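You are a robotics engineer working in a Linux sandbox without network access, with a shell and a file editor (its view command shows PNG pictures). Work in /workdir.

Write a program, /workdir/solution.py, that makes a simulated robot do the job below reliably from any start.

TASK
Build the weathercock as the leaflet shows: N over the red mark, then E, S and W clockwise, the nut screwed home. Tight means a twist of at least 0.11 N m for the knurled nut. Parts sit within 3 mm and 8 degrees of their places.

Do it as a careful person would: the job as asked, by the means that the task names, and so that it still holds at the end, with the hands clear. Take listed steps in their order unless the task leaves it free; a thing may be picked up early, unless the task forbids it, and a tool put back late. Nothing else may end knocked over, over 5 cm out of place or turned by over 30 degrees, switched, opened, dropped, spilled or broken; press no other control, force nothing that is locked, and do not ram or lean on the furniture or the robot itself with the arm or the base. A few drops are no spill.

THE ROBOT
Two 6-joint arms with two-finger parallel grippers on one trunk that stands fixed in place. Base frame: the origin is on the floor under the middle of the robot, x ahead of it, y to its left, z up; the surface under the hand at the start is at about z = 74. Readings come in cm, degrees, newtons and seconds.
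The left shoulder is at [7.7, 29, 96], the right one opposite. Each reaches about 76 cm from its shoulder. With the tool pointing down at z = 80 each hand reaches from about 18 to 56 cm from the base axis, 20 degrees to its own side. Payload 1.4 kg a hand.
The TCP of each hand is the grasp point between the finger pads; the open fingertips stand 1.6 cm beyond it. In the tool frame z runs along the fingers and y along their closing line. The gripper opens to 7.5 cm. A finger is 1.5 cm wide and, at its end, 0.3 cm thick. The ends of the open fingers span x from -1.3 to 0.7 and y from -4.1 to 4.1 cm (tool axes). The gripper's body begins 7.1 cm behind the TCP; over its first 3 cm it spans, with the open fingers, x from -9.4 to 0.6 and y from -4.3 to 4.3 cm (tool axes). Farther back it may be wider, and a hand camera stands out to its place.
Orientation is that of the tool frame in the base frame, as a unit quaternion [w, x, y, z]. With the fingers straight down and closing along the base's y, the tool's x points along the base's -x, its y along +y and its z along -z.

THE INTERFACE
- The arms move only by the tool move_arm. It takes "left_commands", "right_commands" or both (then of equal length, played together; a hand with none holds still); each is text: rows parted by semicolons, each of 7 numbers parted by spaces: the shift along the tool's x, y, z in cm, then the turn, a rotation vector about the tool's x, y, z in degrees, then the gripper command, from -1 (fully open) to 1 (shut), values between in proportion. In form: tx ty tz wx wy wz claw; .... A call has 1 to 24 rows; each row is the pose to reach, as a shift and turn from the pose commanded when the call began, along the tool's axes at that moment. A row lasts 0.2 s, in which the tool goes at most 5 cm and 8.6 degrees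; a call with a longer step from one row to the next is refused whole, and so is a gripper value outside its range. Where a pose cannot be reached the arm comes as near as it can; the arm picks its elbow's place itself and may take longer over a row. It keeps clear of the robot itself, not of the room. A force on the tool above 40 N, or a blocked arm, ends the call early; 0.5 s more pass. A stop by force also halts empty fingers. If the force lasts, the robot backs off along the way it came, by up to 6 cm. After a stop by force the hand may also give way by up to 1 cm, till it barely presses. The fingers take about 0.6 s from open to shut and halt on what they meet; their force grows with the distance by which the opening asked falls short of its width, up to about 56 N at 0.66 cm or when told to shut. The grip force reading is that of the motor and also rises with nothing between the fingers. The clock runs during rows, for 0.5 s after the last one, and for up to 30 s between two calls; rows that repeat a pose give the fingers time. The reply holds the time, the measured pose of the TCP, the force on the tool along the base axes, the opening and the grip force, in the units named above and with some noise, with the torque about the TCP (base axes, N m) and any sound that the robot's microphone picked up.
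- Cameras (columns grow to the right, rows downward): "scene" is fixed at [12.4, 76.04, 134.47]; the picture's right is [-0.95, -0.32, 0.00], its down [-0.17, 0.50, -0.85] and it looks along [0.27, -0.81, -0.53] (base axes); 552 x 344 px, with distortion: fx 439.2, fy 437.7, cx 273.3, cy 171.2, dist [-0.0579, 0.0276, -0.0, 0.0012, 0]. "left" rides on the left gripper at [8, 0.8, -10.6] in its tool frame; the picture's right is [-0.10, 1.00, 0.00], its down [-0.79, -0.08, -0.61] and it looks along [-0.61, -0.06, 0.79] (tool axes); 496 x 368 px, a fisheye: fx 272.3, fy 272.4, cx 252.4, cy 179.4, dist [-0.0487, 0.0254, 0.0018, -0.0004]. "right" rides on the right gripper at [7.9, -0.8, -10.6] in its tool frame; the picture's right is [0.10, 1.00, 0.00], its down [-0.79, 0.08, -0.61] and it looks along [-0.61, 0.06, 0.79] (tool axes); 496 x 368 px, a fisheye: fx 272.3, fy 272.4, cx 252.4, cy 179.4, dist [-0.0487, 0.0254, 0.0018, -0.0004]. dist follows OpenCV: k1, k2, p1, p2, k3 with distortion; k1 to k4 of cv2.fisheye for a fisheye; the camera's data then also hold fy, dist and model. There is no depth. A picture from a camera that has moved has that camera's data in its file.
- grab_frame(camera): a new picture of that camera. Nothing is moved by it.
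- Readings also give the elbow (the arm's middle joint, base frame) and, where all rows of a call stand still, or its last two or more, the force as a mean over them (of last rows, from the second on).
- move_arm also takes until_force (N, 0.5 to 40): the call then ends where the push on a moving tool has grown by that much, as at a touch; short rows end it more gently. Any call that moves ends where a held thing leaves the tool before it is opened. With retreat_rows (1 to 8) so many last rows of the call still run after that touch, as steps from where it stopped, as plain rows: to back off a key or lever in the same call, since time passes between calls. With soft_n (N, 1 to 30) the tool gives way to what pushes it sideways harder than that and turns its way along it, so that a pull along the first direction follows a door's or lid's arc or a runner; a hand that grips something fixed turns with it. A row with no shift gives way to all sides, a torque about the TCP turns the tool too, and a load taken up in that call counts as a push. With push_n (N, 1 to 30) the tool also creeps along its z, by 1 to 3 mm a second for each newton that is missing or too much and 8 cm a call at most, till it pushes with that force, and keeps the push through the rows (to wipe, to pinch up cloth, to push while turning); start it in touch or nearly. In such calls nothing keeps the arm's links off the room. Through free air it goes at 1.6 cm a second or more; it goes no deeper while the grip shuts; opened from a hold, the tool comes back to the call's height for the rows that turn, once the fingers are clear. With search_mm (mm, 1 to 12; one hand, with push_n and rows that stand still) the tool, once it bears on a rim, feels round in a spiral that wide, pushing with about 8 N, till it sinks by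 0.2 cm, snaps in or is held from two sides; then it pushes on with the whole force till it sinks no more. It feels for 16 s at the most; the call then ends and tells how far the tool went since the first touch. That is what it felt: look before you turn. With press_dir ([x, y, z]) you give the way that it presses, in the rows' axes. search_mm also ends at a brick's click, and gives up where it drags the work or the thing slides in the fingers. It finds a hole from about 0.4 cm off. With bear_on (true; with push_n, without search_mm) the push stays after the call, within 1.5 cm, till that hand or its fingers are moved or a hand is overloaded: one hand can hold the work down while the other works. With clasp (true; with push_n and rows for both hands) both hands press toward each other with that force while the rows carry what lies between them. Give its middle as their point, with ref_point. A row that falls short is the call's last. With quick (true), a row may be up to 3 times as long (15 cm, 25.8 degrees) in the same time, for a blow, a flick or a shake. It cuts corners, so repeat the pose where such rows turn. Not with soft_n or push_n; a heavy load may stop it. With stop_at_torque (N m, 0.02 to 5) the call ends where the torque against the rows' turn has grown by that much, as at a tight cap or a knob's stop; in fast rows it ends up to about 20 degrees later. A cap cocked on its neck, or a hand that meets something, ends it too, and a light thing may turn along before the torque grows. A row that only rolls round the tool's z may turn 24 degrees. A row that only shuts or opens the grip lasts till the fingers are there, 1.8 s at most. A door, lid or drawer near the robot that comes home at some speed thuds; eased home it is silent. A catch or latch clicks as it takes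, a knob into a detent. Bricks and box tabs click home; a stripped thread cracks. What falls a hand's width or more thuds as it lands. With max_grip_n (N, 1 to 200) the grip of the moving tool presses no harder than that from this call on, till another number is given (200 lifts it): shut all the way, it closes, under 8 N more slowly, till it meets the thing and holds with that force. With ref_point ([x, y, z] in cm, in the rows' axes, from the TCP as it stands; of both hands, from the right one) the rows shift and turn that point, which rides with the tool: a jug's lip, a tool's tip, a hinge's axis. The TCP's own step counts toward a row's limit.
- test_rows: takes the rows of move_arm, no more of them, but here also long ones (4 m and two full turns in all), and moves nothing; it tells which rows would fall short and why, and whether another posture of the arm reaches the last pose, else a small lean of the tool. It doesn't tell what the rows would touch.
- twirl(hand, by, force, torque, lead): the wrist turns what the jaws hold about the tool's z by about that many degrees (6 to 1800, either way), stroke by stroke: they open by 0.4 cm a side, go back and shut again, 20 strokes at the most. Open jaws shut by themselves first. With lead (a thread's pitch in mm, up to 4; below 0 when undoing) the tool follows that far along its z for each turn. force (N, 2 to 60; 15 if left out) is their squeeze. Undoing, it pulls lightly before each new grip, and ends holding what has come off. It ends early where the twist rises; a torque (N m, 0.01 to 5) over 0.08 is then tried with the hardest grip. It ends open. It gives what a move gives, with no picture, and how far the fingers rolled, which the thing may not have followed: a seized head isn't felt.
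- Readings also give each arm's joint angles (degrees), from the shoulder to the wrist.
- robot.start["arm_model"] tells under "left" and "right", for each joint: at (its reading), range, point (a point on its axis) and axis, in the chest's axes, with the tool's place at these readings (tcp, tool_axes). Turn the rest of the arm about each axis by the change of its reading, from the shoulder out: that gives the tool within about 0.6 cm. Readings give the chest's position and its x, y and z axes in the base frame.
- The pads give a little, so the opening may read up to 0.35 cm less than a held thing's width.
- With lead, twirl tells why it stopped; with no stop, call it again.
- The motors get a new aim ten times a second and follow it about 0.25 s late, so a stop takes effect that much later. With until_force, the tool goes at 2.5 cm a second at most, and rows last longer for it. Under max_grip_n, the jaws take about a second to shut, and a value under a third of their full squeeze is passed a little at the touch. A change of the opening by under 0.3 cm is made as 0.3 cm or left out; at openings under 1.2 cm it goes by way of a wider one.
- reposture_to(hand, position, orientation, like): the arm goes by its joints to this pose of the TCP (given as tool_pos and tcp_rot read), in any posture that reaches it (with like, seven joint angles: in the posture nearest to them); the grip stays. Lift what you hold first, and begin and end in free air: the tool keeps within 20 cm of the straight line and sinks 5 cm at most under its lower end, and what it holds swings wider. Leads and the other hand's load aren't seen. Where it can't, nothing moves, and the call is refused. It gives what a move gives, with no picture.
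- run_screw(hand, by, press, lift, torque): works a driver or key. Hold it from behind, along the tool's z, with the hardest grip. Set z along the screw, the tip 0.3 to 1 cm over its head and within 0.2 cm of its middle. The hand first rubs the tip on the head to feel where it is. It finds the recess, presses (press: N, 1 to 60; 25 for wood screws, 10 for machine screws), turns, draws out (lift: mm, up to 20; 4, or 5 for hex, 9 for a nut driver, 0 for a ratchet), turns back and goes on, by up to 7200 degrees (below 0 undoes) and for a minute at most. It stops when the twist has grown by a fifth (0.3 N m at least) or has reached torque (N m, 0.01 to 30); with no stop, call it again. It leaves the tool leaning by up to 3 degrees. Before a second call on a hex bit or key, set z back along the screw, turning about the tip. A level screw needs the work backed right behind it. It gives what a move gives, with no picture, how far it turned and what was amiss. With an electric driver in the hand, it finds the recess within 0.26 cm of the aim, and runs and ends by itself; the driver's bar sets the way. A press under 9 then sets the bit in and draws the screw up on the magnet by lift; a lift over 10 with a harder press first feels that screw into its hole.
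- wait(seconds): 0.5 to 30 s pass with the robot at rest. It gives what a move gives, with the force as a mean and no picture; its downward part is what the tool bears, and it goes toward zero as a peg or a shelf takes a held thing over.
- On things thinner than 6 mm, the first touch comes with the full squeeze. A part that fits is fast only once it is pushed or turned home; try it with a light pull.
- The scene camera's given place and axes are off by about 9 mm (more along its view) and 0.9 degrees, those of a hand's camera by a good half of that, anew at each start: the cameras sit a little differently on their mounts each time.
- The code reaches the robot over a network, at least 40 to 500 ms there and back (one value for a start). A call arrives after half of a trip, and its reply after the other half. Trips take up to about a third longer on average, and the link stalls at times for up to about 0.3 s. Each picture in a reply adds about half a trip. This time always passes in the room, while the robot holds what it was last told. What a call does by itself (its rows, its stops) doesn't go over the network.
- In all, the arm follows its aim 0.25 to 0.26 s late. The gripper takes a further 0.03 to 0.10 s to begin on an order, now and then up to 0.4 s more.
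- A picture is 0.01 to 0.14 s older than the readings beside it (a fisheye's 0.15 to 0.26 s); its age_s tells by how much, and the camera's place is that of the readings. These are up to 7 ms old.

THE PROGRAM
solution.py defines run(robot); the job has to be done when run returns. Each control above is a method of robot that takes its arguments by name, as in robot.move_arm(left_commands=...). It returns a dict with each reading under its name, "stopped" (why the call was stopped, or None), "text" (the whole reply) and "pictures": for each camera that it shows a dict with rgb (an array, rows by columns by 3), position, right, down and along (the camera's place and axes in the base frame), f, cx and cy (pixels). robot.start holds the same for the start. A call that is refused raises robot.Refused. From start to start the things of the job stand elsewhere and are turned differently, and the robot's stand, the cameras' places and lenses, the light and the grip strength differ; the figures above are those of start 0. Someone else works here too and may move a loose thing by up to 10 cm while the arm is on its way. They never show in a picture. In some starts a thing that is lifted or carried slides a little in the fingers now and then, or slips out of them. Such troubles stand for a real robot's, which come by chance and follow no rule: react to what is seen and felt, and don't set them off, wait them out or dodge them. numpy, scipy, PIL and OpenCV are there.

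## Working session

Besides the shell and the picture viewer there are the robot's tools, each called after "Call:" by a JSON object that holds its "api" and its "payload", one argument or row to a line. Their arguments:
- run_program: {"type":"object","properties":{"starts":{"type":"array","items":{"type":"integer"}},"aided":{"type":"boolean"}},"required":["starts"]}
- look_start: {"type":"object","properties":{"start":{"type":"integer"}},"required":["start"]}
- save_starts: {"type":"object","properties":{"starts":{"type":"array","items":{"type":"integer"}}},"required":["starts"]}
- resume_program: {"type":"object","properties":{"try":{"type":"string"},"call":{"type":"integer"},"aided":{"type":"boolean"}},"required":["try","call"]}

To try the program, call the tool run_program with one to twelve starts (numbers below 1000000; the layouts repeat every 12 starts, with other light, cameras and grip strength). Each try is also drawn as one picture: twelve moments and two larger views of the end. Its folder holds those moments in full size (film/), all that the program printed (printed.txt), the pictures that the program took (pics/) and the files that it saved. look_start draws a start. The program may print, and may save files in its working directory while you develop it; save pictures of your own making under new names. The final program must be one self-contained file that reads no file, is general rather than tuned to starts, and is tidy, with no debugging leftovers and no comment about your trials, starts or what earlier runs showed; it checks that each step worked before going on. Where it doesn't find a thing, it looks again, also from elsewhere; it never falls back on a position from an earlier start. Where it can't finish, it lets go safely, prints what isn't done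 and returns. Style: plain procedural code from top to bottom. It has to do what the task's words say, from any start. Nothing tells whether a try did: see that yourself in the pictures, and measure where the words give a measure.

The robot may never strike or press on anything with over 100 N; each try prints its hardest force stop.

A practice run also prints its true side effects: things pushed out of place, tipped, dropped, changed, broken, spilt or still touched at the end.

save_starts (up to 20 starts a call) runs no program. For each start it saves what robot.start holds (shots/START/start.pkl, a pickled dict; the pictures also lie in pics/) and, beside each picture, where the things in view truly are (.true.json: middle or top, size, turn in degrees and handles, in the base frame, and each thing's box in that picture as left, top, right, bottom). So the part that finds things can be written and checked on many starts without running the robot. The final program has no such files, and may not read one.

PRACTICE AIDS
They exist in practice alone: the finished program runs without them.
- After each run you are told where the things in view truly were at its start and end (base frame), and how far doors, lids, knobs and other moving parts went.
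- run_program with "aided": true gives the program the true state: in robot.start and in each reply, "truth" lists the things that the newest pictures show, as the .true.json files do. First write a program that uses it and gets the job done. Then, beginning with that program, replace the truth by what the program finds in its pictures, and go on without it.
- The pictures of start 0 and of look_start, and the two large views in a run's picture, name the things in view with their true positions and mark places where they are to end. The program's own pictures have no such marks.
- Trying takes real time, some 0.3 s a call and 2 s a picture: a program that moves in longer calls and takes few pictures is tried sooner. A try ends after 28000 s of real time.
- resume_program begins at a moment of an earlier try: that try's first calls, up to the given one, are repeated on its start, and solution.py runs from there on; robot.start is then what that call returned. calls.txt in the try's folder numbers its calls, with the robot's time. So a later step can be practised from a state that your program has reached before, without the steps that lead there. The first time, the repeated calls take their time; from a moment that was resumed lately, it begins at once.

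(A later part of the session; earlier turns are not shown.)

Call:
{"api": "run_program", "payload": {
  "starts": [13,14,15,16,17,18,19,20,21,22,23,24],
  "aided": true
}}

```text
start 13: the program did not end by itself; ended at 1785 s after 622 calls; force stops 0; side effects: none; picture: runs/030_start13/film.png
truly, at the start (base frame, cm): large copper ball middle [33.4, 11.6, 76.3], turned 89.0 degrees; compass hub middle [55.3, 16.6, 75.5], turned -95.0 degrees; north arm middle [37.7, 23.0, 74.6], turned 87.0 degrees; east arm middle [64.0, 27.5, 74.6], turned -94.0 degrees; south arm middle [68.9, 37.8, 74.6], turned -120.0 degrees; west arm middle [57.7, 47.1, 74.6], turned -67.0 degrees; small copper ball middle [33.6, 1.7, 75.6], turned 136.0 degrees; bearing ring middle [44.6, -37.8, 74.4], turned 1.0 degrees; wind arrow middle [30.6, -18.8, 75.2], turned -57.0 degrees; copper cockerel middle [60.2, -30.6, 79.1], turned 125.0 degrees; knurled nut middle [41.8, -8.1, 74.6], turned 168.0 degrees; weathercock foot middle [54.0, 1.0, 83.8], turned -90.0 degrees
truly, at the end (base frame, cm): compass hub middle [53.8, 1.0, 82.5], turned -93.0 degrees; north arm middle [47.1, 1.4, 83.0], turned 177.0 degrees; east arm middle [54.2, 7.8, 83.0], turned 87.0 degrees; south arm middle [60.7, 0.6, 83.0], turned -3.0 degrees; west arm middle [47.3, -20.2, 78.6], turned 57.0 degrees; small copper ball middle [33.6, 1.7, 75.6], turned 136.0 degrees; bearing ring middle [44.6, -37.8, 74.4], turned 1.0 degrees; wind arrow middle [30.6, -18.8, 75.2], turned -57.0 degrees; copper cockerel middle [60.2, -30.6, 79.1], turned 125.0 degrees; knurled nut middle [41.8, -8.1, 74.6], turned 168.0 degrees
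 in hand 0.48 [ 0.    0.   -0.04] [-0.  -0.1 -0.1] s0.74/175 [-0.07 -0.04  0.15] [0.  0.  0.2] s0.71/1056 [0.01 0.   0.01] [0. 0. 0.] s0.68/667 like 0.71 T[60.7, 0.9, 86.1] y-3 t1
  [342] over [ 0.01 -0.02  0.35] 1
  [343] touched [ 0.12 -0.04 -0.03] aim [0. 0.]
  [344] worked [-0.06  0.    0.19] by [-0.18  0.04 -1.38] [1.05 1.36 0.7 ]
  [345] lower [-0.01 -0.09  0.08] 0.4 [-4.5, 0.4, 2.9]
  [347] in hand 0.48 [ 0.01 -0.   -0.01] [-0.6  0.1  0.2] s0.76/144 [-0.01 -0.04  0.  ] [ 0.  -0.  -0.1] s0.63/971 [0.01 0.01 0.  ] [ 0.  -0.  -0.2] s0.60/560 like 0.80 T[60.7, 0.6, 83.1] y-3 t1
  [347] down [0.05 0.03 0.16]
  [352] seated [0.01 0.02 0.14] [-1.2 -0.   0.9] s0.78/222 like 0.85 T[60.7, 0.6, 83.0] y-3 t2
CHECKPOINT S 354
  [354] W l skew6 t33 az90^ p3.0 c4.0 r17 > l rest(end 33,-8) t62 az-108 p3.0 c4.0 r26 > r rest(end 33,-8) t22 az-18^ p3.0 c4.0 r13 > r seat t68 az87 p3.0 c4.0 r18
  [359] seen 5.0 [ 0.14  0.07 -0.02] [0. 0. 0.] s0.78/261 like 0.92 T[57.7, 47.1, 74.6] y-67 t90
  [361] seen 2.0 [-0.03 -0.01 -0.03] [ 0.1 -0.  -0.1] s0.74/505 like 0.94 T[57.7, 47.1, 74.6] y-67 t90
  [364] off [-0.06 -0.08 -0.01  0.07 -0.01  0.41] gap 0.51 0.5 [-0.04 -0.03  0.  ]
  [366] in hand 0.51 [ 0.07 -0.    0.1 ] [-0.4  1.8  0. ] s0.84/113 like 0.41 T[57.3, 47.1, 78.6] y-92 t89
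CHECKPOINT W 366
  [366] W l rest(end 47,-20) t64 az-36 p3.0 c8.0 r32 > r rest(end 47,-20) t50 az54 p3.0 c4.2 r44 > r seat t40 az87^ p3.0 c4.2 r6
  [370] in hand 0.51 [ 0.01 -0.02  0.02] [ 0.1 -0.3  0.1] s0.80/113 like -0.25 T[47.1, -19.5, 82.0] y130 t90
  [372] lower [ 0.05 -0.1   0.12] 0.4 [-0.4, 3.2, 1.9]
  [376] lies [-0.19 -0.    0.06] [-0.   0.  -0.8] s0.58/237 like 0.83 T[47.3, -20.2, 78.6] y57 t90
CHECKPOINT W 376
  [376] W r start t50 az53 p3.0 c4.2 r44 > r seat t40 az87^ p3.0 c4.2 r6
  [382] seen 5.0 [ 0.48 -0.12 -0.02] [0.1 0.1 1.8] s0.81/170 like 0.88 T[47.3, -20.2, 78.6] y57 t90
  [384] seen 2.0 [ 0.08  0.03 -0.04] [0.  0.1 0.8] s0.75/382 like 0.20 T[47.3, -20.2, 78.6] y57 t90
Trouble: the W is not where it was.
CHECKPOINT trouble 384
  [464] known foot 2.40
  [464] known leaflet 2.05
  [464] known rack 2.34
  [464] known small ball 2.57
  [464] known ring 2.68
  [464] known arrow 2.45
  [464] known nut 2.63
  [464] known cockerel 2.57
CHECKPOINT surveyed 464
  [542] known foot 2.39
  [542] known leaflet 2.03
  [542] known rack 2.29
  [542] known small ball 2.55
  [542] known ring 2.66
  [542] known arrow 2.52
  [542] known nut 2.67
  [542] known cockerel 2.55
CHECKPOINT surveyed 542

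start 14: the program ran to its end; ended at 2262 s after 935 calls; force stops 0; side effects: none; picture: runs/030_start14/film.png
truly, at the start (base frame, cm): large copper ball middle [38.5, 17.9, 76.3], turned -5.0 degrees; compass hub middle [50.5, 45.9, 75.5], turned 4.0 degrees; north arm middle [31.4, 24.7, 74.6], turned -6.0 degrees; east arm middle [64.3, 29.5, 74.6], turned 99.0 degrees; south arm middle [55.8, 18.5, 74.6], turned 159.0 degrees; west arm middle [39.1, 1.8, 74.6], turned 146.0 degrees; small copper ball middle [52.8, -27.5, 75.6], turned -2.0 degrees; bearing ring middle [50.5, -19.4, 74.4], turned 98.0 degrees; wind arrow middle [51.4, -41.5, 75.2], turned 17.0 degrees; copper cockerel middle [34.9, -22.8, 79.1], turned -160.0 degrees; knurled nut middle [60.4, -16.8, 74.6], turned -79.0 degrees; weathercock foot middle [54.0, 1.0, 83.8], turned -90.0 degrees
truly, at the end (base frame, cm): large copper ball middle [53.9, 1.0, 78.7], turned 2.0 degrees; compass hub middle [54.0, 0.9, 82.5], turned -2.0 degrees; north arm middle [47.2, 1.1, 83.0], turned 178.0 degrees; east arm middle [54.2, 7.7, 83.0], turned 88.0 degrees; south arm middle [60.8, 0.7, 83.0], turned -2.0 degrees; west arm middle [53.8, -6.0, 83.1], turned -92.0 degrees; small copper ball middle [54.0, 0.9, 85.6], turned -4.0 degrees; bearing ring middle [54.0, 0.9, 87.6], turned 153.0 degrees; wind arrow middle [54.0, 1.0, 89.2], turned -73.0 degrees; copper cockerel middle [53.8, 1.5, 96.9], turned -71.0 degrees; knurled nut middle [54.0, 1.0, 91.2], turned -36.0 degrees
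OINT cockerel 910
  [910] cockerel l seat t62 az-71 p5.2 c4.0 r33
  [916] in hand 0.96 [-0.01 -0.02  0.02] [-0.  -1.3 -0.1] s0.67/347 [ 0.09 -0.15  0.03] [-0.   0.  -0.2] s0.77/1181 [ 0.   -0.02  0.  ] [0.  0.  0.3] s0.75/636 [0.01 0.01 0.01] [0.  0.  0.1] s0.82/178 like 0.95 T[53.7, 1.4, 100.6] y-71 t1
  [919] over [0.01 0.04 0.22] 1
  [920] touched [-0.05 -0.05 -0.32] aim [0. 0.]
  [921] lower [-0.03 -0.24  1.45] 1.2 [1.5, 2.2, 6.8]
  [922] worked [-0.08  0.16  0.16] by [-0.05  0.4  -1.29] [1.18 1.22 0.44]
  [924] lower [-0.05 -0.06  0.01] 0.6 [0.0, 0.8, 3.2]
  [926] in hand 0.96 [-0.02 -0.01  0.03] [-0.  -0.6  0. ] s0.66/328 [ 0.07 -0.02  0.05] [ 0.   0.  -0.2] s0.78/1196 [-0.   -0.01  0.01] [-0.   0.   0.1] s0.75/678 [0.01 0.   0.  ] [0.  0.  0.1] s0.85/215 like 0.93 T[53.8, 1.5, 96.9] y-71 t1
  [926] down [ 0.04 -0.03  0.04]
  [931] seated [-0.01  0.    0.07] [ 0.  -0.3  0.4] s0.67/363 like 0.94 T[53.8, 1.5, 96.9] y-71 t0
CHECKPOINT cockerel 933
The weathercock is built.
cpu 479 .........................................................................................................................................................................................................................................................................................................................................................................................................................................................................................................................................................................................................................................................................................................................................................................................................................................................................................................................................................................................................................................................................................................................................................................................................................................................................................................................................................................................................................................................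...................................................................................................

start 15: the simulator could not run this start; take another

start 16: the program did not end by itself; ended at 1067 s after 403 calls; force stops 0; side effects: vane south is still touched; picture: runs/030_start16/film.png
truly, at the start (base frame, cm): large copper ball middle [32.9, 15.4, 76.3], turned -123.0 degrees; compass hub middle [61.1, 11.0, 75.5], turned 81.0 degrees; north arm middle [48.9, 13.4, 74.6], turned 84.0 degrees; east arm middle [69.9, 33.5, 74.6], turned -124.0 degrees; south arm middle [34.6, 5.3, 74.6], turned 134.0 degrees; west arm middle [52.2, 32.9, 75.7], turned 28.0 degrees; small copper ball middle [38.0, -46.0, 75.6], turned -51.0 degrees; bearing ring middle [49.0, -28.9, 74.4], turned 64.0 degrees; wind arrow middle [37.4, -18.3, 75.2], turned -157.0 degrees; copper cockerel middle [70.6, -35.3, 79.1], turned -83.0 degrees; knurled nut middle [54.4, -16.8, 74.6], turned -105.0 degrees; weathercock foot middle [54.0, -4.0, 83.8], turned -90.0 degrees
truly, at the end (base frame, cm): large copper ball middle [53.9, -4.0, 78.7], turned -149.0 degrees; compass hub middle [54.0, -4.0, 82.5], turned 90.0 degrees; north arm middle [47.2, -4.1, 83.0], turned -180.0 degrees; east arm middle [54.0, 2.7, 83.0], turned 90.0 degrees; south arm middle [34.4, 5.5, 78.5], turned 133.0 degrees; west arm middle [52.2, 32.9, 75.7], turned 28.0 degrees; small copper ball middle [38.0, -46.0, 75.6], turned -51.0 degrees; bearing ring middle [49.0, -28.9, 74.4], turned 64.0 degrees; wind arrow middle [37.4, -18.3, 75.2], turned -157.0 degrees; copper cockerel middle [70.6, -35.3, 79.1], turned -83.0 degrees; knurled nut middle [54.4, -16.8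, 74.6], turned -105.0 degrees; weathercock foot middle [54.0, -4.0, 83.8], turned -90.0 degrees; leaflet middle [80.4, -0.8, 87.3], turned -91.0 degrees
 0.92 T[69.9, 33.5, 74.6] y-124 t90
  [342] off [ 0.02  0.07  0.04 -0.01  0.17 -0.03] gap 0.47 0.5 [0.02 0.08 0.07]
  [344] in hand 0.47 [-0.39 -0.06  0.14] [-0.2  2.7 -1.1] s0.85/195 like 0.95 T[69.7, 33.7, 78.8] y-148 t91
CHECKPOINT E 344
  [344] E l rest(back 28,-12) t43 az-86 p3.0 c8.0 r52 > r rest(back 28,-12) t1 az-85 p2.2 c1.3 r50 > r seat t90 az7 p2.2 c1.3 r16
  [348] in hand 0.47 [-0.02 -0.02  0.02] [ 0.3 -0.  -0. ] s0.91/188 like 0.95 T[28.1, -8.4, 78.1] y93 t91
  [350] lower [ 0.   -0.03  0.01] 0.2 [-0.2, 1.2, 2.1]
  [354] lies [-0.03 -0.04  0.01] [ 0.   0.  -0.2] s0.87/200 like 0.86 T[28.0, -8.6, 74.6] y93 t90
CHECKPOINT E 354
  [354] E r start t1 az-86 p2.2 c1.3 r50 > r seat t90 az7 p2.2 c1.3 r16
  [361] seen 5.0 [ 0.03  0.37 -0.  ] [-0.1 -0.   0.3] s0.59/207 like 0.87 T[28.0, -8.6, 74.6] y93 t90
  [363] seen 2.0 [ 0.03  0.05 -0.01] [-0.1 -0.   0.1] s0.58/416 like 0.90 T[28.0, -8.6, 74.6] y93 t90
  [365] off [-0.06 -0.03  0.04  0.1   0.08  0.02] gap 0.49 0.5 [-0.05 -0.02  0.04]
  [367] in hand 0.49 [-0.07 -0.02  0.07] [ 0.4 -0.1 -0.8] s0.83/113 like 0.93 T[28.1, -8.5, 78.5] y94 t90
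CHECKPOINT E 367
  [367] E r seat t90 az7 p2.2 c5.3 r17
  [373] in hand 0.49 [ 0.04 -0.01 -0.07] [-0.2 -0.4  0.2] s0.72/209 [-0.06 -0.04 -0.09] [-0.  -0.  -0.1] s0.78/870 [ 0.   -0.01 -0.  ] [ 0.   0.  -0.4] s0.77/515 like 0.88 T[53.8, 2.9, 86.2] y91 t1
  [376] over [ 0.01 -0.02  0.28] 1
  [377] touched [-0.02  0.01 -0.23] aim [0. 0.]
  [378] worked [-0.15 -0.05  0.15] by [-0.13 -0.06 -1.22] [-1.08  1.86  0.74]
  [379] lower [ 0.06 -0.05  0.1 ] 0.4 [-1.8, -2.0, 2.6]
  [381] in hand 0.49 [0.04 0.   0.02] [ 0.4 -0.5 -0. ] s0.61/104 [ 0.02  0.1  -0.01] [ 0.  -0.   0.3] s0.76/896 [ 0.01 -0.02  0.  ] [ 0.   0.  -0.2] s0.76/480 like 0.89 T[54.0, 2.7, 83.2] y90 t0
  [381] down [ 0.03 -0.08  0.1 ]
  [386] seated [-0.01  0.02 -0.  ] [-1.9  0.2  0.3] s0.68/180 like 0.82 T[54.0, 2.7, 83.0] y90 t2
CHECKPOINT E 388
  [388] S l start t17 az-43 p0.0 c0.8 r44 > l rest(back 31,12) t17 az41 p0.0 c0.8 r36 > l rest(back 31,12) t3 az-143 p2.2 c1.3 r29 > l seat t90 az-79 p2.2 c1.3 r17
  [395] seen 5.0 [ 0.09 -0.04 -0.01] [ 0.   0.  -0.3] s0.66/234 like 0.93 T[34.6, 5.3, 74.6] y134 t90
  [397] seen 2.0 [ 0.02 -0.01 -0.02] [-0.   0.1  0. ] s0.67/490 like 0.94 T[34.6, 5.3, 74.6] y134 t90
  [401] off [-0.08 -0.03  0.   -0.08 -0.11 -0.1 ] gap 3.15 3.2 [-0.03 -0.03  0.1 ]
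  [403] in hand 3.15 [-0.02 -0.05  0.03] [ 0.8 -0.   0.4] s0.85/222 like 0.98 T[34.4, 5.5, 78.5] y133 t89
CHECKPOINT S 403

start 17: the program did not end by itself; ended at 956 s after 369 calls; force stops 0; side effects: none; picture: runs/030_start17/film.png
truly, at the start (base frame, cm): large copper ball middle [35.7, 14.5, 76.3], turned 57.0 degrees; compass hub middle [44.2, 33.2, 75.5], turned 142.0 degrees; north arm middle [43.0, 47.5, 74.6], turned -69.0 degrees; east arm middle [69.1, 32.5, 74.6], turned 175.0 degrees; south arm middle [75.1, 42.6, 74.6], turned -157.0 degrees; west arm middle [59.1, 31.3, 74.6], turned 71.0 degrees; small copper ball middle [35.8, 3.5, 75.6], turned -87.0 degrees; bearing ring middle [49.5, 0.5, 74.4], turned 151.0 degrees; wind arrow middle [48.1, -24.2, 75.2], turned -161.0 degrees; copper cockerel middle [62.5, -1.7, 79.1], turned -129.0 degrees; knurled nut middle [43.9, -3.0, 74.6], turned 65.0 degrees; weathercock foot middle [59.0, 16.0, 83.8], turned -90.0 degrees
truly, at the end (base frame, cm): large copper ball middle [59.0, 16.0, 78.7], turned 149.0 degrees; compass hub middle [59.0, 16.0, 82.5], turned 87.0 degrees; north arm middle [52.2, 16.4, 83.0], turned 177.0 degrees; east arm middle [29.7, -13.6, 74.6], turned 115.0 degrees; south arm middle [75.1, 42.6, 74.6], turned -157.0 degrees; west arm middle [59.1, 31.3, 74.6], turned 71.0 degrees; small copper ball middle [35.8, 3.5, 75.6], turned -87.0 degrees; bearing ring middle [49.5, 0.5, 74.4], turned 151.0 degrees; wind arrow middle [41.1, -19.4, 75.2], turned 130.0 degrees; copper cockerel middle [62.5, -1.7, 79.1], turned -129.0 degrees; knurled nut middle [43.9, -3.0, 74.6], turned 65.0 degrees
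, 86.4] y176 t0
  [240] over [0.02 0.   0.09] 2
  [241] touched [ 0.08  0.05 -0.25] aim [0. 0.]
  [242] worked [-0.15 -0.07 -0.08] by [-0.22 -0.12 -1.43] [-1.22  2.   -0.27]
  [242] lower [-0.09 -0.04 -0.09] 2.4 [-5.9, -3.9, 6.4]
  [244] in hand 0.48 [-0.01  0.    0.03] [-0.7  0.6 -0.1] s0.78/354 [-0.05  0.07 -0.08] [-0.  0.  0.] s0.79/690 [-0.    0.01  0.01] [ 0.  -0.   0.1] s0.78/182 like 0.90 T[52.3, 16.4, 83.2] y177 t1
  [244] down [-0.04 -0.03  0.08]
  [249] seated [ 0.01 -0.07 -0.02] [ 1.7 -0.1  0. ] s0.77/443 like 0.89 T[52.2, 16.4, 83.0] y177 t2
CHECKPOINT N 251
  [251] E
  [251] aside arrow r start t16 az17 p1.2 c0.2 r43 > r rest(g 37,-12) t16 az90 p1.2 c0.2 r48
  [256] seen 5.0 [-0.08  0.01 -0.01] [-0.  0. -0.] s0.68/235 like 0.68 T[48.1, -24.2, 75.2] y-161 t0
  [258] seen 2.0 [ 0.02  0.03 -0.03] [-0.  0.  0.] s0.70/452 like 0.70 T[48.1, -24.2, 75.2] y-161 t0
  [261] off [ 0.09  0.07 -0.02 -0.06  0.44  0.03] gap 2.29 2.4 [0.04 0.06 0.01]
  [263] in hand 2.29 [-0.07  0.    0.03] [0.3 0.3 0.1] s0.78/170 like 0.78 T[48.0, -24.2, 78.9] y-162 t0
  [263] aside arrow r rest(g 37,-12) t16 az-35 p1.2 c4.2 r48
  [265] in hand 2.29 [-0.03  0.    0.04] [-0.1 -0.   0. ] s0.82/166 like 0.82 T[39.1, -12.1, 79.2] y146 t1
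  [267] lower [-0.01  0.02 -0.05] 0.2 [0.3, -0.8, 3.5]
  [271] lies [ 0.1 -0.1 -0. ] [-0.   0.   0.1] s0.76/233 like 0.76 T[39.0, -12.1, 75.2] y145 t0
CHECKPOINT E 271
  [271] E
  [271] aside arrow l start t52 az-36 p1.2 c0.2 r45 > l rest(g 37,-12) t52 az-54 p1.2 c0.2 r47
  [277] seen 5.0 [ 0.1  -0.13 -0.02] [-0.   0.  -0.1] s0.83/156 like 0.89 T[39.0, -12.1, 75.2] y145 t0
  [279] seen 2.0 [ 0.08 -0.07 -0.05] [-0. -0.  0.] s0.78/320 like 0.88 T[39.0, -12.1, 75.2] y145 t0
  [283] off [ 0.01 -0.03  0.09  0.27  0.2   0.11] gap 2.3 2.4 [-0.02  0.01  0.1 ]
  [285] in hand 2.3 [-0.08 -0.08  0.03] [ 0.5  0.6 -0.3] s0.68/132 like 0.81 T[38.9, -12.0, 79.0] y145 t1
  [285] aside arrow l rest(g 37,-12) t52 az-54 p1.2 c4.2 r47
  [287] in hand 2.3 [-0.02 -0.03  0.05] [0.1 0.2 0.3] s0.68/131 like 0.78 T[38.8, -11.8, 79.1] y129 t1
  [289] lower [ 0.06 -0.04 -0.  ] 0.2 [-1.7, 1.2, 1.6]
  [293] lies [ 0.06  0.06 -0.02] [-0.  -0.   0.5] s0.85/157 like 0.90 T[38.8, -11.8, 75.2] y128 t0
CHECKPOINT E 293
  [293] E
  [293] aside arrow r start t4 az126 p1.2 c0.2 r44 > r rest(g 37,-12) t4 az126 p1.2 c0.2 r43
  [298] seen 5.0 [ 0.08 -0.14  0.  ] [0.  0.  0.5] s0.05/243 like 0.05 T[41.1, -19.4, 75.2] y130 t0
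Trouble: the arrow is not where it was.
CHECKPOINT trouble 298

start 18: the program ran to its end; ended at 2248 s after 911 calls; force stops 0; side effects: none; picture: runs/030_start18/film.png
truly, at the start (base frame, cm): large copper ball middle [30.5, 38.9, 76.3], turned -57.0 degrees; compass hub middle [50.3, 26.8, 75.5], turned -154.0 degrees; north arm middle [58.5, 46.1, 74.6], turned -177.0 degrees; east arm middle [63.9, 29.1, 74.6], turned -109.0 degrees; south arm middle [34.8, 12.1, 74.6], turned -111.0 degrees; west arm middle [32.8, 26.6, 74.6], turned 128.0 degrees; small copper ball middle [55.2, -5.9, 75.6], turned 27.0 degrees; bearing ring middle [66.0, 9.4, 74.4], turned 74.0 degrees; wind arrow middle [27.8, -14.5, 75.2], turned 101.0 degrees; copper cockerel middle [47.5, -19.3, 79.1], turned 68.0 degrees; knurled nut middle [45.5, -1.7, 74.6], turned -153.0 degrees; weathercock foot middle [54.0, 11.0, 83.8], turned -90.0 degrees
truly, at the end (base frame, cm): large copper ball middle [53.8, 11.0, 78.7], turned -91.0 degrees; compass hub middle [53.8, 11.0, 82.5], turned 177.0 degrees; north arm middle [47.0, 11.4, 83.0], turned 177.0 degrees; east arm middle [54.1, 17.8, 83.0], turned 87.0 degrees; south arm middle [60.6, 10.7, 83.0], turned -3.0 degrees; west arm middle [53.4, 4.1, 83.1], turned -93.0 degrees; small copper ball middle [53.7, 11.0, 85.6], turned 14.0 degrees; bearing ring middle [53.8, 11.1, 87.6], turned 98.0 degrees; wind arrow middle [53.7, 11.1, 89.2], turned -73.0 degrees; copper cockerel middle [53.6, 11.6, 96.9], turned -73.0 degrees; knurled nut middle [53.8, 11.1, 91.2], turned -167.0 degrees
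e 0.95 T[39.5, -19.6, 82.4] y-54 t1
CHECKPOINT cockerel 881
  [881] cockerel l seat t55 az-75 p5.2 c4.0 r31
  [887] in hand 0.96 [-0.06 -0.02  0.17] [0.1 0.6 0.1] s0.69/328 [-0.01  0.01  0.01] [-0.  -0.   0.6] s0.81/1157 [-0.01  0.02  0.02] [-0.   0.  -0.3] s0.79/620 [-0.    0.   -0.02] [-0.   0.  -1.2] s0.87/183 like 0.96 T[53.8, 11.4, 100.7] y-74 t1
  [896] over [-0.04 -0.09  0.3 ] 7
  [897] touched [ 0.09 -0.06 -0.22] aim [0. 0.]
  [898] worked [0.08 0.3  0.35] by [-0.01  0.36 -1.28] [1.2  0.76 0.19]
  [900] lower [ 0.06 -0.03 -0.03] 0.4 [0.3, 1.3, 1.5]
  [902] in hand 0.96 [-0.   -0.01  0.  ] [-0.  -0.1  0.1] s0.63/328 [ 0.06 -0.    0.06] [ 0.  -0.   0.7] s0.81/1191 [-0.01 -0.    0.01] [ 0.  -0.  -0.6] s0.79/672 [0.   0.01 0.  ] [ 0.   0.  -0.6] s0.84/215 like 0.94 T[53.6, 11.6, 96.9] y-74 t0
  [902] down [ 0.06 -0.04  0.01]
  [907] seated [ 0.01 -0.02  0.04] [-0.1 -0.2 -0.5] s0.66/361 like 0.94 T[53.6, 11.6, 96.9] y-73 t0
CHECKPOINT cockerel 909
The weathercock is built.
cpu 448 .........................................................................................................................................................................................................................................................................................................................................................................................................................................................................................................................................................................................................................................................................................................................................................................................................................................................................................................................................................................................................................................................................................................................................................................................................................................................................................................................................................................................................................................................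...................................................................................................

start 19: the simulator could not run this start; take another

start 20: the simulator could not run this start; take another

start 21: the program ran to its end; ended at 2317 s after 900 calls; force stops 0; side effects: none; picture: runs/030_start21/film.png
truly, at the start (base frame, cm): large copper ball middle [37.5, 12.6, 76.3], turned 127.0 degrees; compass hub middle [66.4, 31.8, 75.5], turned 6.0 degrees; north arm middle [37.3, 45.2, 74.6], turned -3.0 degrees; east arm middle [70.8, 52.6, 74.6], turned -40.0 degrees; south arm middle [35.9, 26.8, 74.6], turned -105.0 degrees; west arm middle [52.9, 26.3, 74.6], turned 145.0 degrees; small copper ball middle [45.1, -25.6, 75.6], turned -161.0 degrees; bearing ring middle [55.3, -9.5, 74.4], turned -80.0 degrees; wind arrow middle [48.6, -1.7, 75.2], turned 12.0 degrees; copper cockerel middle [34.5, -22.9, 79.1], turned -26.0 degrees; knurled nut middle [65.7, 0.7, 74.6], turned 85.0 degrees; weathercock foot middle [54.0, 11.0, 83.8], turned -90.0 degrees
truly, at the end (base frame, cm): large copper ball middle [53.9, 10.9, 78.7], turned -15.0 degrees; compass hub middle [53.9, 11.0, 82.5], turned -1.0 degrees; north arm middle [47.2, 11.0, 83.0], turned 179.0 degrees; east arm middle [54.0, 17.7, 83.0], turned 89.0 degrees; south arm middle [60.8, 10.9, 83.0], turned -1.0 degrees; west arm middle [53.9, 4.0, 83.1], turned -91.0 degrees; small copper ball middle [53.9, 10.9, 85.6], turned 173.0 degrees; bearing ring middle [54.0, 10.9, 87.6], turned -45.0 degrees; wind arrow middle [54.0, 11.0, 89.2], turned -72.0 degrees; copper cockerel middle [53.8, 11.5, 96.9], turned -71.0 degrees; knurled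 nut middle [54.0, 10.9, 91.2], turned 90.0 degrees
 0.94 T[37.9, -20.3, 82.4] y-55 t1
CHECKPOINT cockerel 876
  [876] cockerel l seat t55 az-69 p5.2 c4.0 r32
  [882] in hand 0.95 [-0.05 -0.03  0.16] [-0.3  1.2 -0.1] s0.72/347 [0.06 0.17 0.05] [ 0.   0.  -0.5] s0.76/1211 [ 0.01 -0.01 -0.01] [ 0.  -0.   0.6] s0.75/635 [ 0.02 -0.    0.05] [ 0. -0.  2.] s0.78/207 like 0.95 T[54.1, 11.4, 100.3] y-69 t2
  [885] over [-0.01 -0.04  0.1 ] 1
  [886] touched [ 0.05 -0.05 -0.29] aim [0. 0.]
  [887] worked [-0.05  0.25  0.22] by [-0.1   0.3  -1.34] [0.89 1.11 0.31]
  [889] lower [-0.02 -0.   -0.18] 0.1 [-6.4, 1.9, 0.9]
  [891] in hand 0.95 [ 0.01 -0.02 -0.06] [ 0.2 -0.4  0.3] s0.65/343 [ 0.01  0.01 -0.02] [ 0.  -0.  -0.2] s0.76/1183 [ 0.01  0.   -0.  ] [-0.  -0.   0.3] s0.74/659 [ 0.   -0.    0.02] [0.  0.  0.9] s0.80/223 like 0.94 T[53.8, 11.4, 96.9] y-71 t0
  [891] down [ 0.   -0.01 -0.01]
  [896] seated [-0.03  0.01  0.01] [-0.1 -0.2  0.3] s0.73/373 like 0.94 T[53.8, 11.5, 96.9] y-71 t0
CHECKPOINT cockerel 898
The weathercock is built.
cpu 445 .....................................................................................................................................................................................................................................................................................................................................................................................................................................................................................................................................................................................................................................................................................................................................................................................................................................................................................................................................................................................................................................................................................................................................................................................................................................................................................................................................................................................................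.......................................................................................................................................................

start 22: the simulator could not run this start; take another

start 23: the program ran to its end; ended at 2357 s after 959 calls; force stops 0; side effects: none; picture: runs/030_start23/film.png
truly, at the start (base frame, cm): large copper ball middle [47.4, 25.3, 76.3], turned -47.0 degrees; compass hub middle [57.6, 26.2, 75.5], turned 173.0 degrees; north arm middle [62.9, 39.2, 74.6], turned 61.0 degrees; east arm middle [47.8, 50.3, 75.8], turned 65.0 degrees; south arm middle [38.9, 35.1, 74.6], turned -37.0 degrees; west arm middle [33.5, 10.4, 74.6], turned -90.0 degrees; small copper ball middle [38.5, -3.0, 75.6], turned -31.0 degrees; bearing ring middle [67.7, -19.3, 74.4], turned -133.0 degrees; wind arrow middle [47.1, -10.9, 75.2], turned -79.0 degrees; copper cockerel middle [60.4, -5.4, 79.1], turned -114.0 degrees; knurled nut middle [37.9, -29.2, 74.6], turned -120.0 degrees; weathercock foot middle [54.0, 11.0, 83.8], turned -90.0 degrees
truly, at the end (base frame, cm): large copper ball middle [53.8, 10.9, 78.7], turned -59.0 degrees; compass hub middle [53.8, 11.0, 82.5], turned 177.0 degrees; north arm middle [47.0, 11.3, 83.0], turned 177.0 degrees; east arm middle [54.2, 17.7, 83.0], turned 87.0 degrees; south arm middle [60.6, 10.5, 83.0], turned -3.0 degrees; west arm middle [53.4, 4.0, 83.1], turned -93.0 degrees; small copper ball middle [53.8, 10.9, 85.6], turned -55.0 degrees; bearing ring middle [53.8, 10.9, 87.6], turned -96.0 degrees; wind arrow middle [53.8, 11.0, 89.2], turned -72.0 degrees; copper cockerel middle [53.6, 11.5, 96.9], turned -69.0 degrees; knurled nut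 middle [53.8, 11.0, 91.2], turned -87.0 degrees
s0.74/137 like 0.85 T[29.2, -6.3, 82.7] y-89 t2
CHECKPOINT cockerel 929
  [929] cockerel l seat t51 az-69 p5.2 c4.0 r31
  [935] in hand 0.96 [-0.13 -0.05  0.36] [-0.1  1.3 -0. ] s0.70/336 [0.   0.15 0.08] [ 0.  -0.  -0.3] s0.81/1254 [-0.   -0.01 -0.  ] [-0.  -0.   0.4] s0.79/625 [ 0.01 -0.    0.01] [ 0.  -0.  -0.1] s0.88/232 like 0.93 T[53.9, 11.1, 100.1] y-68 t2
  [943] over [-0.05  0.01  0.29] 6
  [944] touched [ 0.1   0.   -0.18] aim [0. 0.]
  [945] worked [0.06 0.13 0.37] by [-0.03  0.13 -1.29] [ 0.93  1.04 -0.15]
  [948] lower [ 0.11 -0.08 -0.05] 0.5 [2.2, 1.8, 6.1]
  [950] in hand 0.94 [-0.02 -0.03  0.05] [0.1 0.3 0.5] s0.71/342 [ 0.   -0.17 -0.06] [ 0.  -0.  -0.5] s0.81/1299 [ 0.  0. -0.] [0.  0.  0.4] s0.80/702 [0.01 0.   0.  ] [0.  0.  0.6] s0.88/258 like 0.94 T[53.6, 11.5, 96.9] y-69 t1
  [950] down [ 0.08 -0.01  0.05]
  [955] seated [ 0.03 -0.04  0.06] [ 0.2 -0.4  1.1] s0.74/364 like 0.93 T[53.6, 11.5, 96.9] y-69 t0
CHECKPOINT cockerel 957
The weathercock is built.
cpu 467 ........................................................................................................................................................................................................................................................................................................................................................................................................................................................................................................................................................................................................................................................................................................................................................................................................................................................................................................................................................................................................................................................................................................................................................................................................................................................................................................................................................................................................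....................................................................................................................................................

start 24: the simulator could not run this start; take another
```

```bash
cd /workdir && free -g && nproc && ls -d runs/030* && for s in 13 15 16 17 19 20 22 24; do echo == $s; ls runs/030_start$s 2>/dev/null | grep -v cp_ | tr '\n' ' '; echo; tail -n 3 runs/030_start$s/printed.txt 2>/dev/null | cut -c1-300; tail -n 2 runs/030_start$s/calls.txt | cut -c1-200; done; df -h /workdir | tail -1
```

```text
               total        used        free      shared  buff/cache   available
Mem:               3           0           3           0           0           3
Swap:              0           0           0
2
runs/030_start13
runs/030_start14
runs/030_start15
runs/030_start16
runs/030_start17
runs/030_start18
runs/030_start19
runs/030_start20
runs/030_start21
runs/030_start22
runs/030_start23
runs/030_start24
== 13
calls.txt film film.png pics printed.txt solution.py 
  [542] known nut 2.67
  [542] known cockerel 2.55
CHECKPOINT surveyed 542
621 1780.9 s move_arm
622 1784.7 s grab_frame
== 15
pics printed.txt solution.py 
  [782] stroke [3, -2, 0, -1] 0.0
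  [787] nut 16.95 s0.93 T[53.9, 0.9, 91.6] y113 t0 T[53.9, 0.9, 83.8] y-90 t0
  [792] stroke [0, 2, -3, 1] 0.0
== 16
calls.txt film film.png pics printed.txt solution.py 
  [401] off [-0.08 -0.03  0.   -0.08 -0.11 -0.1 ] gap 3.15 3.2 [-0.03 -0.03  0.1 ]
  [403] in hand 3.15 [-0.02 -0.05  0.03] [ 0.8 -0.   0.4] s0.85/222 like 0.98 T[34.4, 5.5, 78.5] y133 t89
CHECKPOINT S 403
402 1066.9 s move_arm
403 1067.1 s grab_frame
== 17
calls.txt film film.png pics printed.txt solution.py 
  [298] seen 5.0 [ 0.08 -0.14  0.  ] [0.  0.  0.5] s0.05/243 like 0.05 T[41.1, -19.4, 75.2] y130 t0
Trouble: the arrow is not where it was.
CHECKPOINT trouble 298
368 956.1 s move_arm
369 956.2 s grab_frame
== 19
pics printed.txt solution.py 
  [410] W r start t34 az54 p3.0 c4.0 r49 > r seat t56 az92^ p3.0 c4.0 r16
Trouble: no clear way for the right arm.
CHECKPOINT trouble 410
== 20
pics printed.txt solution.py 
Trouble: the large ball does not go on.
CHECKPOINT trouble 669
  [680] lower [-0.08  0.07  0.11] 0.6 [-4.3, -5.8, 1.0]
== 22
pics printed.txt solution.py 
  [463] in hand 1.48 [-0.07  0.01  0.08] [-0.6 -1.8 -2.2] s0.50/150 like 0.90 T[28.2, -22.4, 82.2] y-130 t88 [0.5  0.21 0.13 0.17 0.13 0.07 0.15]
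CHECKPOINT W 463
  [463] W r seat t63 az88 p0.8 c7.0 r25
== 24
pics printed.txt solution.py 
  [701] nut 16.87 s0.83 T[54.0, -4.1, 91.5] y-128 t0 T[54.0, -4.1, 83.8] y-90 t0
  [715] stroke [-2, -2, -3, -11, 5, 0, 6, 3, -1, -1, 2, 1, -4] 0.0
  [720] nut 16.83 s0.84 T[54.0, -4.1, 91.5] y103 t0 T[54.0, -4.1, 83.8] y-90 t0
/dev/vda        252G  4.7G   77G   6% /tail: cannot open 'runs/030_start15/calls.txt' for reading: No such file or directory
tail: cannot open 'runs/030_start19/calls.txt' for reading: No such file or directory
tail: cannot open 'runs/030_start20/calls.txt' for reading: No such file or directory
tail: cannot open 'runs/030_start22/calls.txt' for reading: No such file or directory
tail: cannot open 'runs/030_start24/calls.txt' for reading: No such file or directory
```

```bash
cd /workdir && ls -la --time-style=full-iso runs/030_start*/printed.txt runs/030_start*/calls.txt 2>/dev/null; cat /sys/fs/cgroup/memory.max /sys/fs/cgroup/memory.peak /sys/fs/cgroup/memory.events 2>/dev/null; dmesg 2>/dev/null | tail -5; ps aux --sort=-rss | head -8
```

```text
-rw-r--r-- 1 agent agent 13493 1970-01-01 00:00:00.000000000 +0000 runs/030_start13/calls.txt
-rw-r--r-- 1 agent agent 12866 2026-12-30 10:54:36.108619971 +0000 runs/030_start13/printed.txt
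-rw-r--r-- 1 agent agent 20379 1970-01-01 00:00:00.000000000 +0000 runs/030_start14/calls.txt
-rw-r--r-- 1 agent agent 25300 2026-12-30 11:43:40.160727574 +0000 runs/030_start14/printed.txt
-rw-r--r-- 1 agent agent 20853 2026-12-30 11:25:09.276686972 +0000 runs/030_start15/printed.txt
-rw-r--r-- 1 agent agent  8558 1970-01-01 00:00:00.000000000 +0000 runs/030_start16/calls.txt
-rw-r--r-- 1 agent agent  9610 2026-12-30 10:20:44.420545714 +0000 runs/030_start16/printed.txt
-rw-r--r-- 1 agent agent  7798 1970-01-01 00:00:00.000000000 +0000 runs/030_start17/calls.txt
-rw-r--r-- 1 agent agent  8872 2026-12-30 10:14:49.456532741 +0000 runs/030_start17/printed.txt
-rw-r--r-- 1 agent agent 19848 1970-01-01 00:00:00.000000000 +0000 runs/030_start18/calls.txt
-rw-r--r-- 1 agent agent 24744 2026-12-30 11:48:07.360737339 +0000 runs/030_start18/printed.txt
-rw-r--r-- 1 agent agent 12764 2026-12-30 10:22:18.416549150 +0000 runs/030_start19/printed.txt
-rw-r--r-- 1 agent agent 17539 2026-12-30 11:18:41.080672783 +0000 runs/030_start20/printed.txt
-rw-r--r-- 1 agent agent 19621 1970-01-01 00:00:00.000000000 +0000 runs/030_start21/calls.txt
-rw-r--r-- 1 agent agent 23733 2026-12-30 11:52:01.680745904 +0000 runs/030_start21/printed.txt
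-rw-r--r-- 1 agent agent 11722 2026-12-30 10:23:19.584551385 +0000 runs/030_start22/printed.txt
-rw-r--r-- 1 agent agent 20931 1970-01-01 00:00:00.000000000 +0000 runs/030_start23/calls.txt
-rw-r--r-- 1 agent agent 23115 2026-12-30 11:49:48.456741034 +0000 runs/030_start23/printed.txt
-rw-r--r-- 1 agent agent 20512 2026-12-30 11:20:50.772677524 +0000 runs/030_start24/printed.txt
USER       PID %CPU %MEM    VSZ   RSS TTY      STAT START   TIME COMMAND
root         1  0.3  0.3  66580 14024 ?        S<Ll Dec29   3:17 /process_api --firecracker-init --addr 0.0.0.0:2024 --max-ws-buffer-size 32768 --block-local-connections --log-vsock-port 5002 --control-vsock-port 5001 --listen-vsock-port 2024 --tcp-readiness-only --auth-required
agent    27067  0.0  0.1   7112  4236 ?        R    12:22   0:00 ps aux --sort=-rss
agent      434  0.0  0.0   5992  3484 ?        Ss   Dec29   0:00 bash /dev/fd/3
agent    27068  0.0  0.0   7696  3240 ?        S    12:22   0:00 head -8
agent    27060  0.0  0.0   5992  3232 ?        S    12:22   0:00 bash /dev/fd/3
agent    27061  0.0  0.0   5732  2936 ?        S    12:22   0:00 bash /dev/fd/3
```

```bash
cd /workdir && for s in 13 14 15 16 17 18 19 20 21 22 23 24; do echo "== $s: $(grep -c '' runs/030_start$s/printed.txt) lines; troubles: $(grep -E 'Trouble|!!|rethought|Traceback|aside' runs/030_start$s/printed.txt | cut -c1-80 | tr '\n' '|')  touches: $(grep -c touched runs/030_start$s/printed.txt) seated: $(grep -c seated runs/030_start$s/printed.txt)"; done; sed -n 1,70p runs/030_start20/printed.txt | cut -c1-230
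```

```text
== 13: 171 lines; troubles: Trouble: the W is not where it was.|  touches: 5 seated: 5
== 14: 299 lines; troubles:   touches: 11 seated: 12
== 15: 269 lines; troubles: Trouble: the large ball is not where it was.|  touches: 10 seated: 10
== 16: 125 lines; troubles: !! call 146 stopped in row 7 (left hand): the held thing left the tool; the comm|Trouble: the left arm did not get there (stopped in row 7 (left hand): the held |  touches: 4 seated: 4
== 17: 114 lines; troubles:   [126] aside E l start t53 az-7 p0.0 c0.8 r22 > l rest(g 29,-18) t53 az-67 p0.0|  [138] aside E l rest(g 29,-18) t52 az-67 p0.0 c4.8 r47|  [219] rethought N N 2.21 2.57|  [251] aside arrow r start t16 az17 p1.2 c0.2 r43 > r rest(g 37,-12) t16 az90 p|  [263] aside arrow r rest(g 37,-12) t16 az-35 p1.2 c4.2 r48|  [271] aside arrow l start t52 az-36 p1.2 c0.2 r45 > l rest(g 37,-12) t52 az-54|  [285] aside arrow l rest(g 37,-12) t52 az-54 p1.2 c4.2 r47|  [293] aside arrow r start t4 az126 p1.2 c0.2 r44 > r rest(g 37,-12) t4 az126 p|Trouble: the arrow is not where it was.|  touches: 3 seated: 3
== 18: 291 lines; troubles:   [129] aside ring l start t52 az-49 p0.5 c3.0 r26 > l rest(g 38,-11) t52 az-54 |  [140] aside ring l rest(g 38,-11) t52 az-53 p0.5 c7.0 r48|  touches: 12 seated: 11
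== 19: 154 lines; troubles: Trouble: no clear way for the right arm.|  touches: 5 seated: 5
== 20: 230 lines; troubles: Trouble: the large ball does not go on.|  touches: 21 seated: 0
== 21: 278 lines; troubles:   touches: 12 seated: 11
== 22: 155 lines; troubles: Trouble: the large ball is not where it was.|  touches: 5 seated: 5
== 23: 277 lines; troubles: Trouble: the small ball is not where it was.|  touches: 12 seated: 11
== 24: 255 lines; troubles:   [202] rethought N N 1.83 2.02|  touches: 10 seated: 10
  [84] found foot [53.13 -0.11 83.78] 3.16  up [-0. -0.  1.] T[54.0, 1.0, 83.8] y-90 t0
  [84] found leaflet [81.82  5.42 87.16] 2.37  up [-0. -0.  1.] T[82.5, 7.2, 87.3] y-86 t0
  [84] found rack [51.96 29.55 75.48] 2.80  up [-0.  0.  1.]
  [84] found hub [56.32 19.08 75.49] 3.37  up [ 0. -0.  1.] T[56.7, 20.4, 75.5] y-30 t0
  [84] found arrow [ 25.87 -25.9   75.19] 3.14  up [ 0. -0.  1.] T[27.3, -25.6, 75.2] y-44 t0
  [84] found cockerel [ 69.1  -29.97  79.13] 3.38  up [ 0.01 -0.    1.  ] T[70.8, -28.6, 79.1] y-125 t0
  [84] found large ball [45.76 23.72 76.3 ] 3.27  up [0. 0. 1.] T[45.9, 24.7, 76.3] y-114 t0
  [84] found small ball [ 44.14 -31.02  75.62] 3.48  up [ 0. -0.  1.] T[45.8, -30.3, 75.6] y-20 t0
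  [84] found W [41.85  8.44 74.54] 3.31  up [-0.08  1.    0.02] T[42.4, 9.3, 74.6] y-179 t90
  [84] found E [65.98 19.99 74.55] 3.24  up [-0.08  1.    0.  ] T[66.4, 21.5, 74.6] y91 t90
  [84] found N [35.11 18.61 74.57] 3.18  up [-0.08  1.    0.  ] T[35.4, 19.4, 74.6] y-138 t90
  [84] found S [39.46 39.92 74.55] 3.06  up [-0.08  1.    0.  ] T[39.2, 40.9, 74.6] y-34 t90
  [84] found nut [ 58.82 -14.18  74.61] 3.62  up [-0.  0.  1.] T[60.1, -13.0, 74.6] y95 t0
  [84] found ring [ 44.56 -18.02  74.42] 3.35  up [0. 0. 1.] T[45.9, -17.2, 74.4] y144 t0
CHECKPOINT surveyed 84
  [84] large ball r start t56 az59 p2.3 c0.8 r23 > r seat t56 az48 p2.3 c0.8 r43
  [89] seen 5.0 [ 0.32  0.41 -0.02] [-0.  -0.  -0.4] s0.74/105 like 0.86 T[45.9, 24.7, 76.3] y-114 t0
  [91] seen 2.0 [ 0.   -0.   -0.03] [ 0. -0.  2.] s0.77/251 like 0.92 T[45.9, 24.7, 76.3] y-114 t0
  [95] off [ 0.05 -0.04  0.08 -0.49  0.33  0.02] gap 5.08 5.3 [ 0.1  -0.02  0.03]
  [97] in hand 5.08 [ 0.1  -0.01 -0.16] [ 0.3 -1.1 -0.4] s0.63/161 like 0.82 T[45.8, 24.4, 79.7] y-114 t1
CHECKPOINT large ball 97
  [97] large ball r seat t54 az69 p2.3 c4.8 r36
  [103] in hand 5.02 [ 0.07  0.01 -0.03] [-0.1 -3.7 -0.1] s0.82/230 [ 0.02  0.   -0.05] [-0.   0.  -0.1] s0.87/288 like 0.95 T[53.9, 0.8, 97.6] y-110 t3
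  [107] over [-0.    0.05  0.21] 2
  [108] touched [-0.04  0.03 -0.26] aim [0. 0.]
  [109] worked [-0.42 -0.26 15.41] by [-0.38 -0.3  -1.53] [-1.74  1.34  0.06]
  [120] lower [0.12 0.2  3.39] 0.7 [-2.5, -3.0, 4.7]
  [121] worked [-0.06  0.24  3.37] by [-0.18  0.03 -0.02] [0.27 0.38 0.7 ]
  [123] in hand 5.02 [ 0.02 -0.03 -0.01] [-0.4 -1.3  0.6] s0.74/212 [ 0.12  0.12 -0.1 ] [-0.  -0.  -0.7] s0.80/238 like 0.95 T[54.0, 0.9, 82.3] y-109 t1
  [124] lower [0.18 0.06 3.56] 2.1 [-1.4, -4.6, 4.6]
  [125] worked [-0.02  0.07  3.87] by [-0.2   0.01  0.31] [0.49 0.51 0.46]
  [127] in hand 5.02 [-0.01 -0.   -0.  ] [-0.1 -1.7  0.1] s0.76/209 [ 0.05  0.06 -0.  ] [-0.   0.  -0.7] s0.83/249 like 0.95 T[54.0, 1.0, 82.6] y-109 t1
  [127] down [-0.03  0.06  3.88]
  [137] over [0.27 0.03 0.44] 7
  [138] touched [ 0.2  -0.07 -0.1 ] aim [ 0.04 -0.04]
  [139] worked [-0.34 -0.46 15.41] by [-0.54 -0.39 -1.69] [-1.9   1.8  -0.18]
  [149] lower [0.1  0.09 4.37] 0.4 [-1.6, -3.6, 5.5]
  [150] worked [-0.02  0.01  4.4 ] by [-0.12 -0.08  0.04] [0.15 0.72 0.34]
  [152] in hand 5.02 [-0.   -0.01 -0.  ] [ 0.  -1.  -0.1] s0.77/208 [0.03 0.02 0.05] [ 0.  -0.  -0.3] s0.85/251 like 0.95 T[54.1, 1.0, 83.1] y-110 t3
  [153] lower [0.11 0.1  4.43] 1.3 [-2.9, -3.8, 6.3]
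  [154] worked [0.01 0.03 4.64] by [-0.1  -0.06  0.22] [0.3  0.76 0.41]
  [156] in hand 5.02 [-0.01  0.01  0.  ] [ 0.2 -0.3  0. ] s0.79/208 [ 0.02 -0.    0.02] [-0.  -0.  -0.1] s0.88/257 like 0.96 T[54.1, 1.1, 83.3] y-111 t3
  [156] down [-0.02  0.09  4.64]
  [163] over [-0.    0.    0.28] 4
  [164] touched [ 0.12 -0.01 -0.23] aim [ 0.04 -0.04]
  [165] worked [-0.33 -0.35 15.32] by [-0.44 -0.34 -1.65] [-1.59  1.92 -0.5 ]
  [174] lower [0.07 0.12 4.67] 0.6 [0.4, -2.7, 4.7]
  [175] worked [-0.04  0.09  4.66] by [-0.1  -0.03 -0.02] [0.41 0.35 0.54]
  [177] in hand 5.02 [-0.01 -0.01  0.01] [0.2 0.9 0.4] s0.76/207 [-0.02  0.03  0.02] [-0.   0.  -0.1] s0.86/259 like 0.96 T[54.1, 1.1, 83.3] y-111 t3
  [178] lower [0.13 0.11 4.4 ] 1.0 [-0.1, -2.6, 5.8]
  [179] worked [0.   0.09 4.42] by [-0.13 -0.03  0.02] [0.34 0.44 0.19]
  [181] in hand 5.02 [ 0.01  0.   -0.  ] [-0.2  0.1  0. ] s0.78/206 [ 0.02  0.03 -0.01] [ 0. -0.  0.] s0.85/257 like 0.96 T[54.1, 1.1, 83.1] y-111 t3
  [181] down [-0.02  0.03  4.44]
  [189] over [0.04 0.01 0.17] 5
  [190] touched [ 0.07 -0.04 -0.45] aim [ 0.04 -0.08]
  [200] lower [0.1 0.1 4.4] 0.8 [-2.1, -3.5, 6.6]
  [201] worked [ 0.   -0.02  4.35] by [-0.1  -0.11 -0.05] [0.58 0.17 0.41]
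  [203] in hand 5.02 [ 0.02  0.   -0.02] [-0.1 -0.2 -0.3] s0.76/208 [0.01 0.02 0.  ] [0. 0. 0.] s0.86/258 like 0.96 T[54.1, 1.1, 83.0] y-110 t3
  [204] lower [0.07 0.15 4.29] 1.4 [0.0, -1.7, 4.9]
  [205] worked [-0.08  0.13  4.43] by [-0.15 -0.02  0.13] [0.68 0.39 0.61]
  [207] in hand 5.02 [-0.01 -0.01  0.01] [-0.1 -0.2  0.1] s0.77/207 [0.01 0.05 0.  ] [ 0.   0.  -0.1] s0.87/256 like 0.96 T[54.1, 1.1, 83.1] y-111 t2
  [207] down [-0.06  0.05  4.41]
  [214] over [-0.02 -0.02  0.05] 4
  [215] touched [ 0.16 -0.06 -0.27] aim [ 0.08 -0.08]
  [216] worked [-0.35 -0.5  15.12] by [-0.51 -0.45 -1.81] [-1.31  1.93 -0.22]
  [225] lower [0.04 0.13 4.52] 0.7 [-1.5, -4.5, 7.3]
  [226] worked [-0.01 -0.01  4.49] by [-0.06 -0.14 -0.03] [ 0.36  0.28 -0.5 ]
  [228] in hand 5.02 [0.   0.01 0.  ] [ 0.1 -0.   0.1] s0.75/205 [-0.    0.02 -0.01] [-0.  0.  0.] s0.86/263 like 0.96 T[54.1, 1.1, 83.2] y-112 t3
  [229] lower [0.03 0.16 4.47] 1.0 [-1.6, -2.4, 6.5]
  [230] worked [-0.07  0.05  4.53] by [-0.11 -0.1   0.06] [0.47 0.52 0.23]
```

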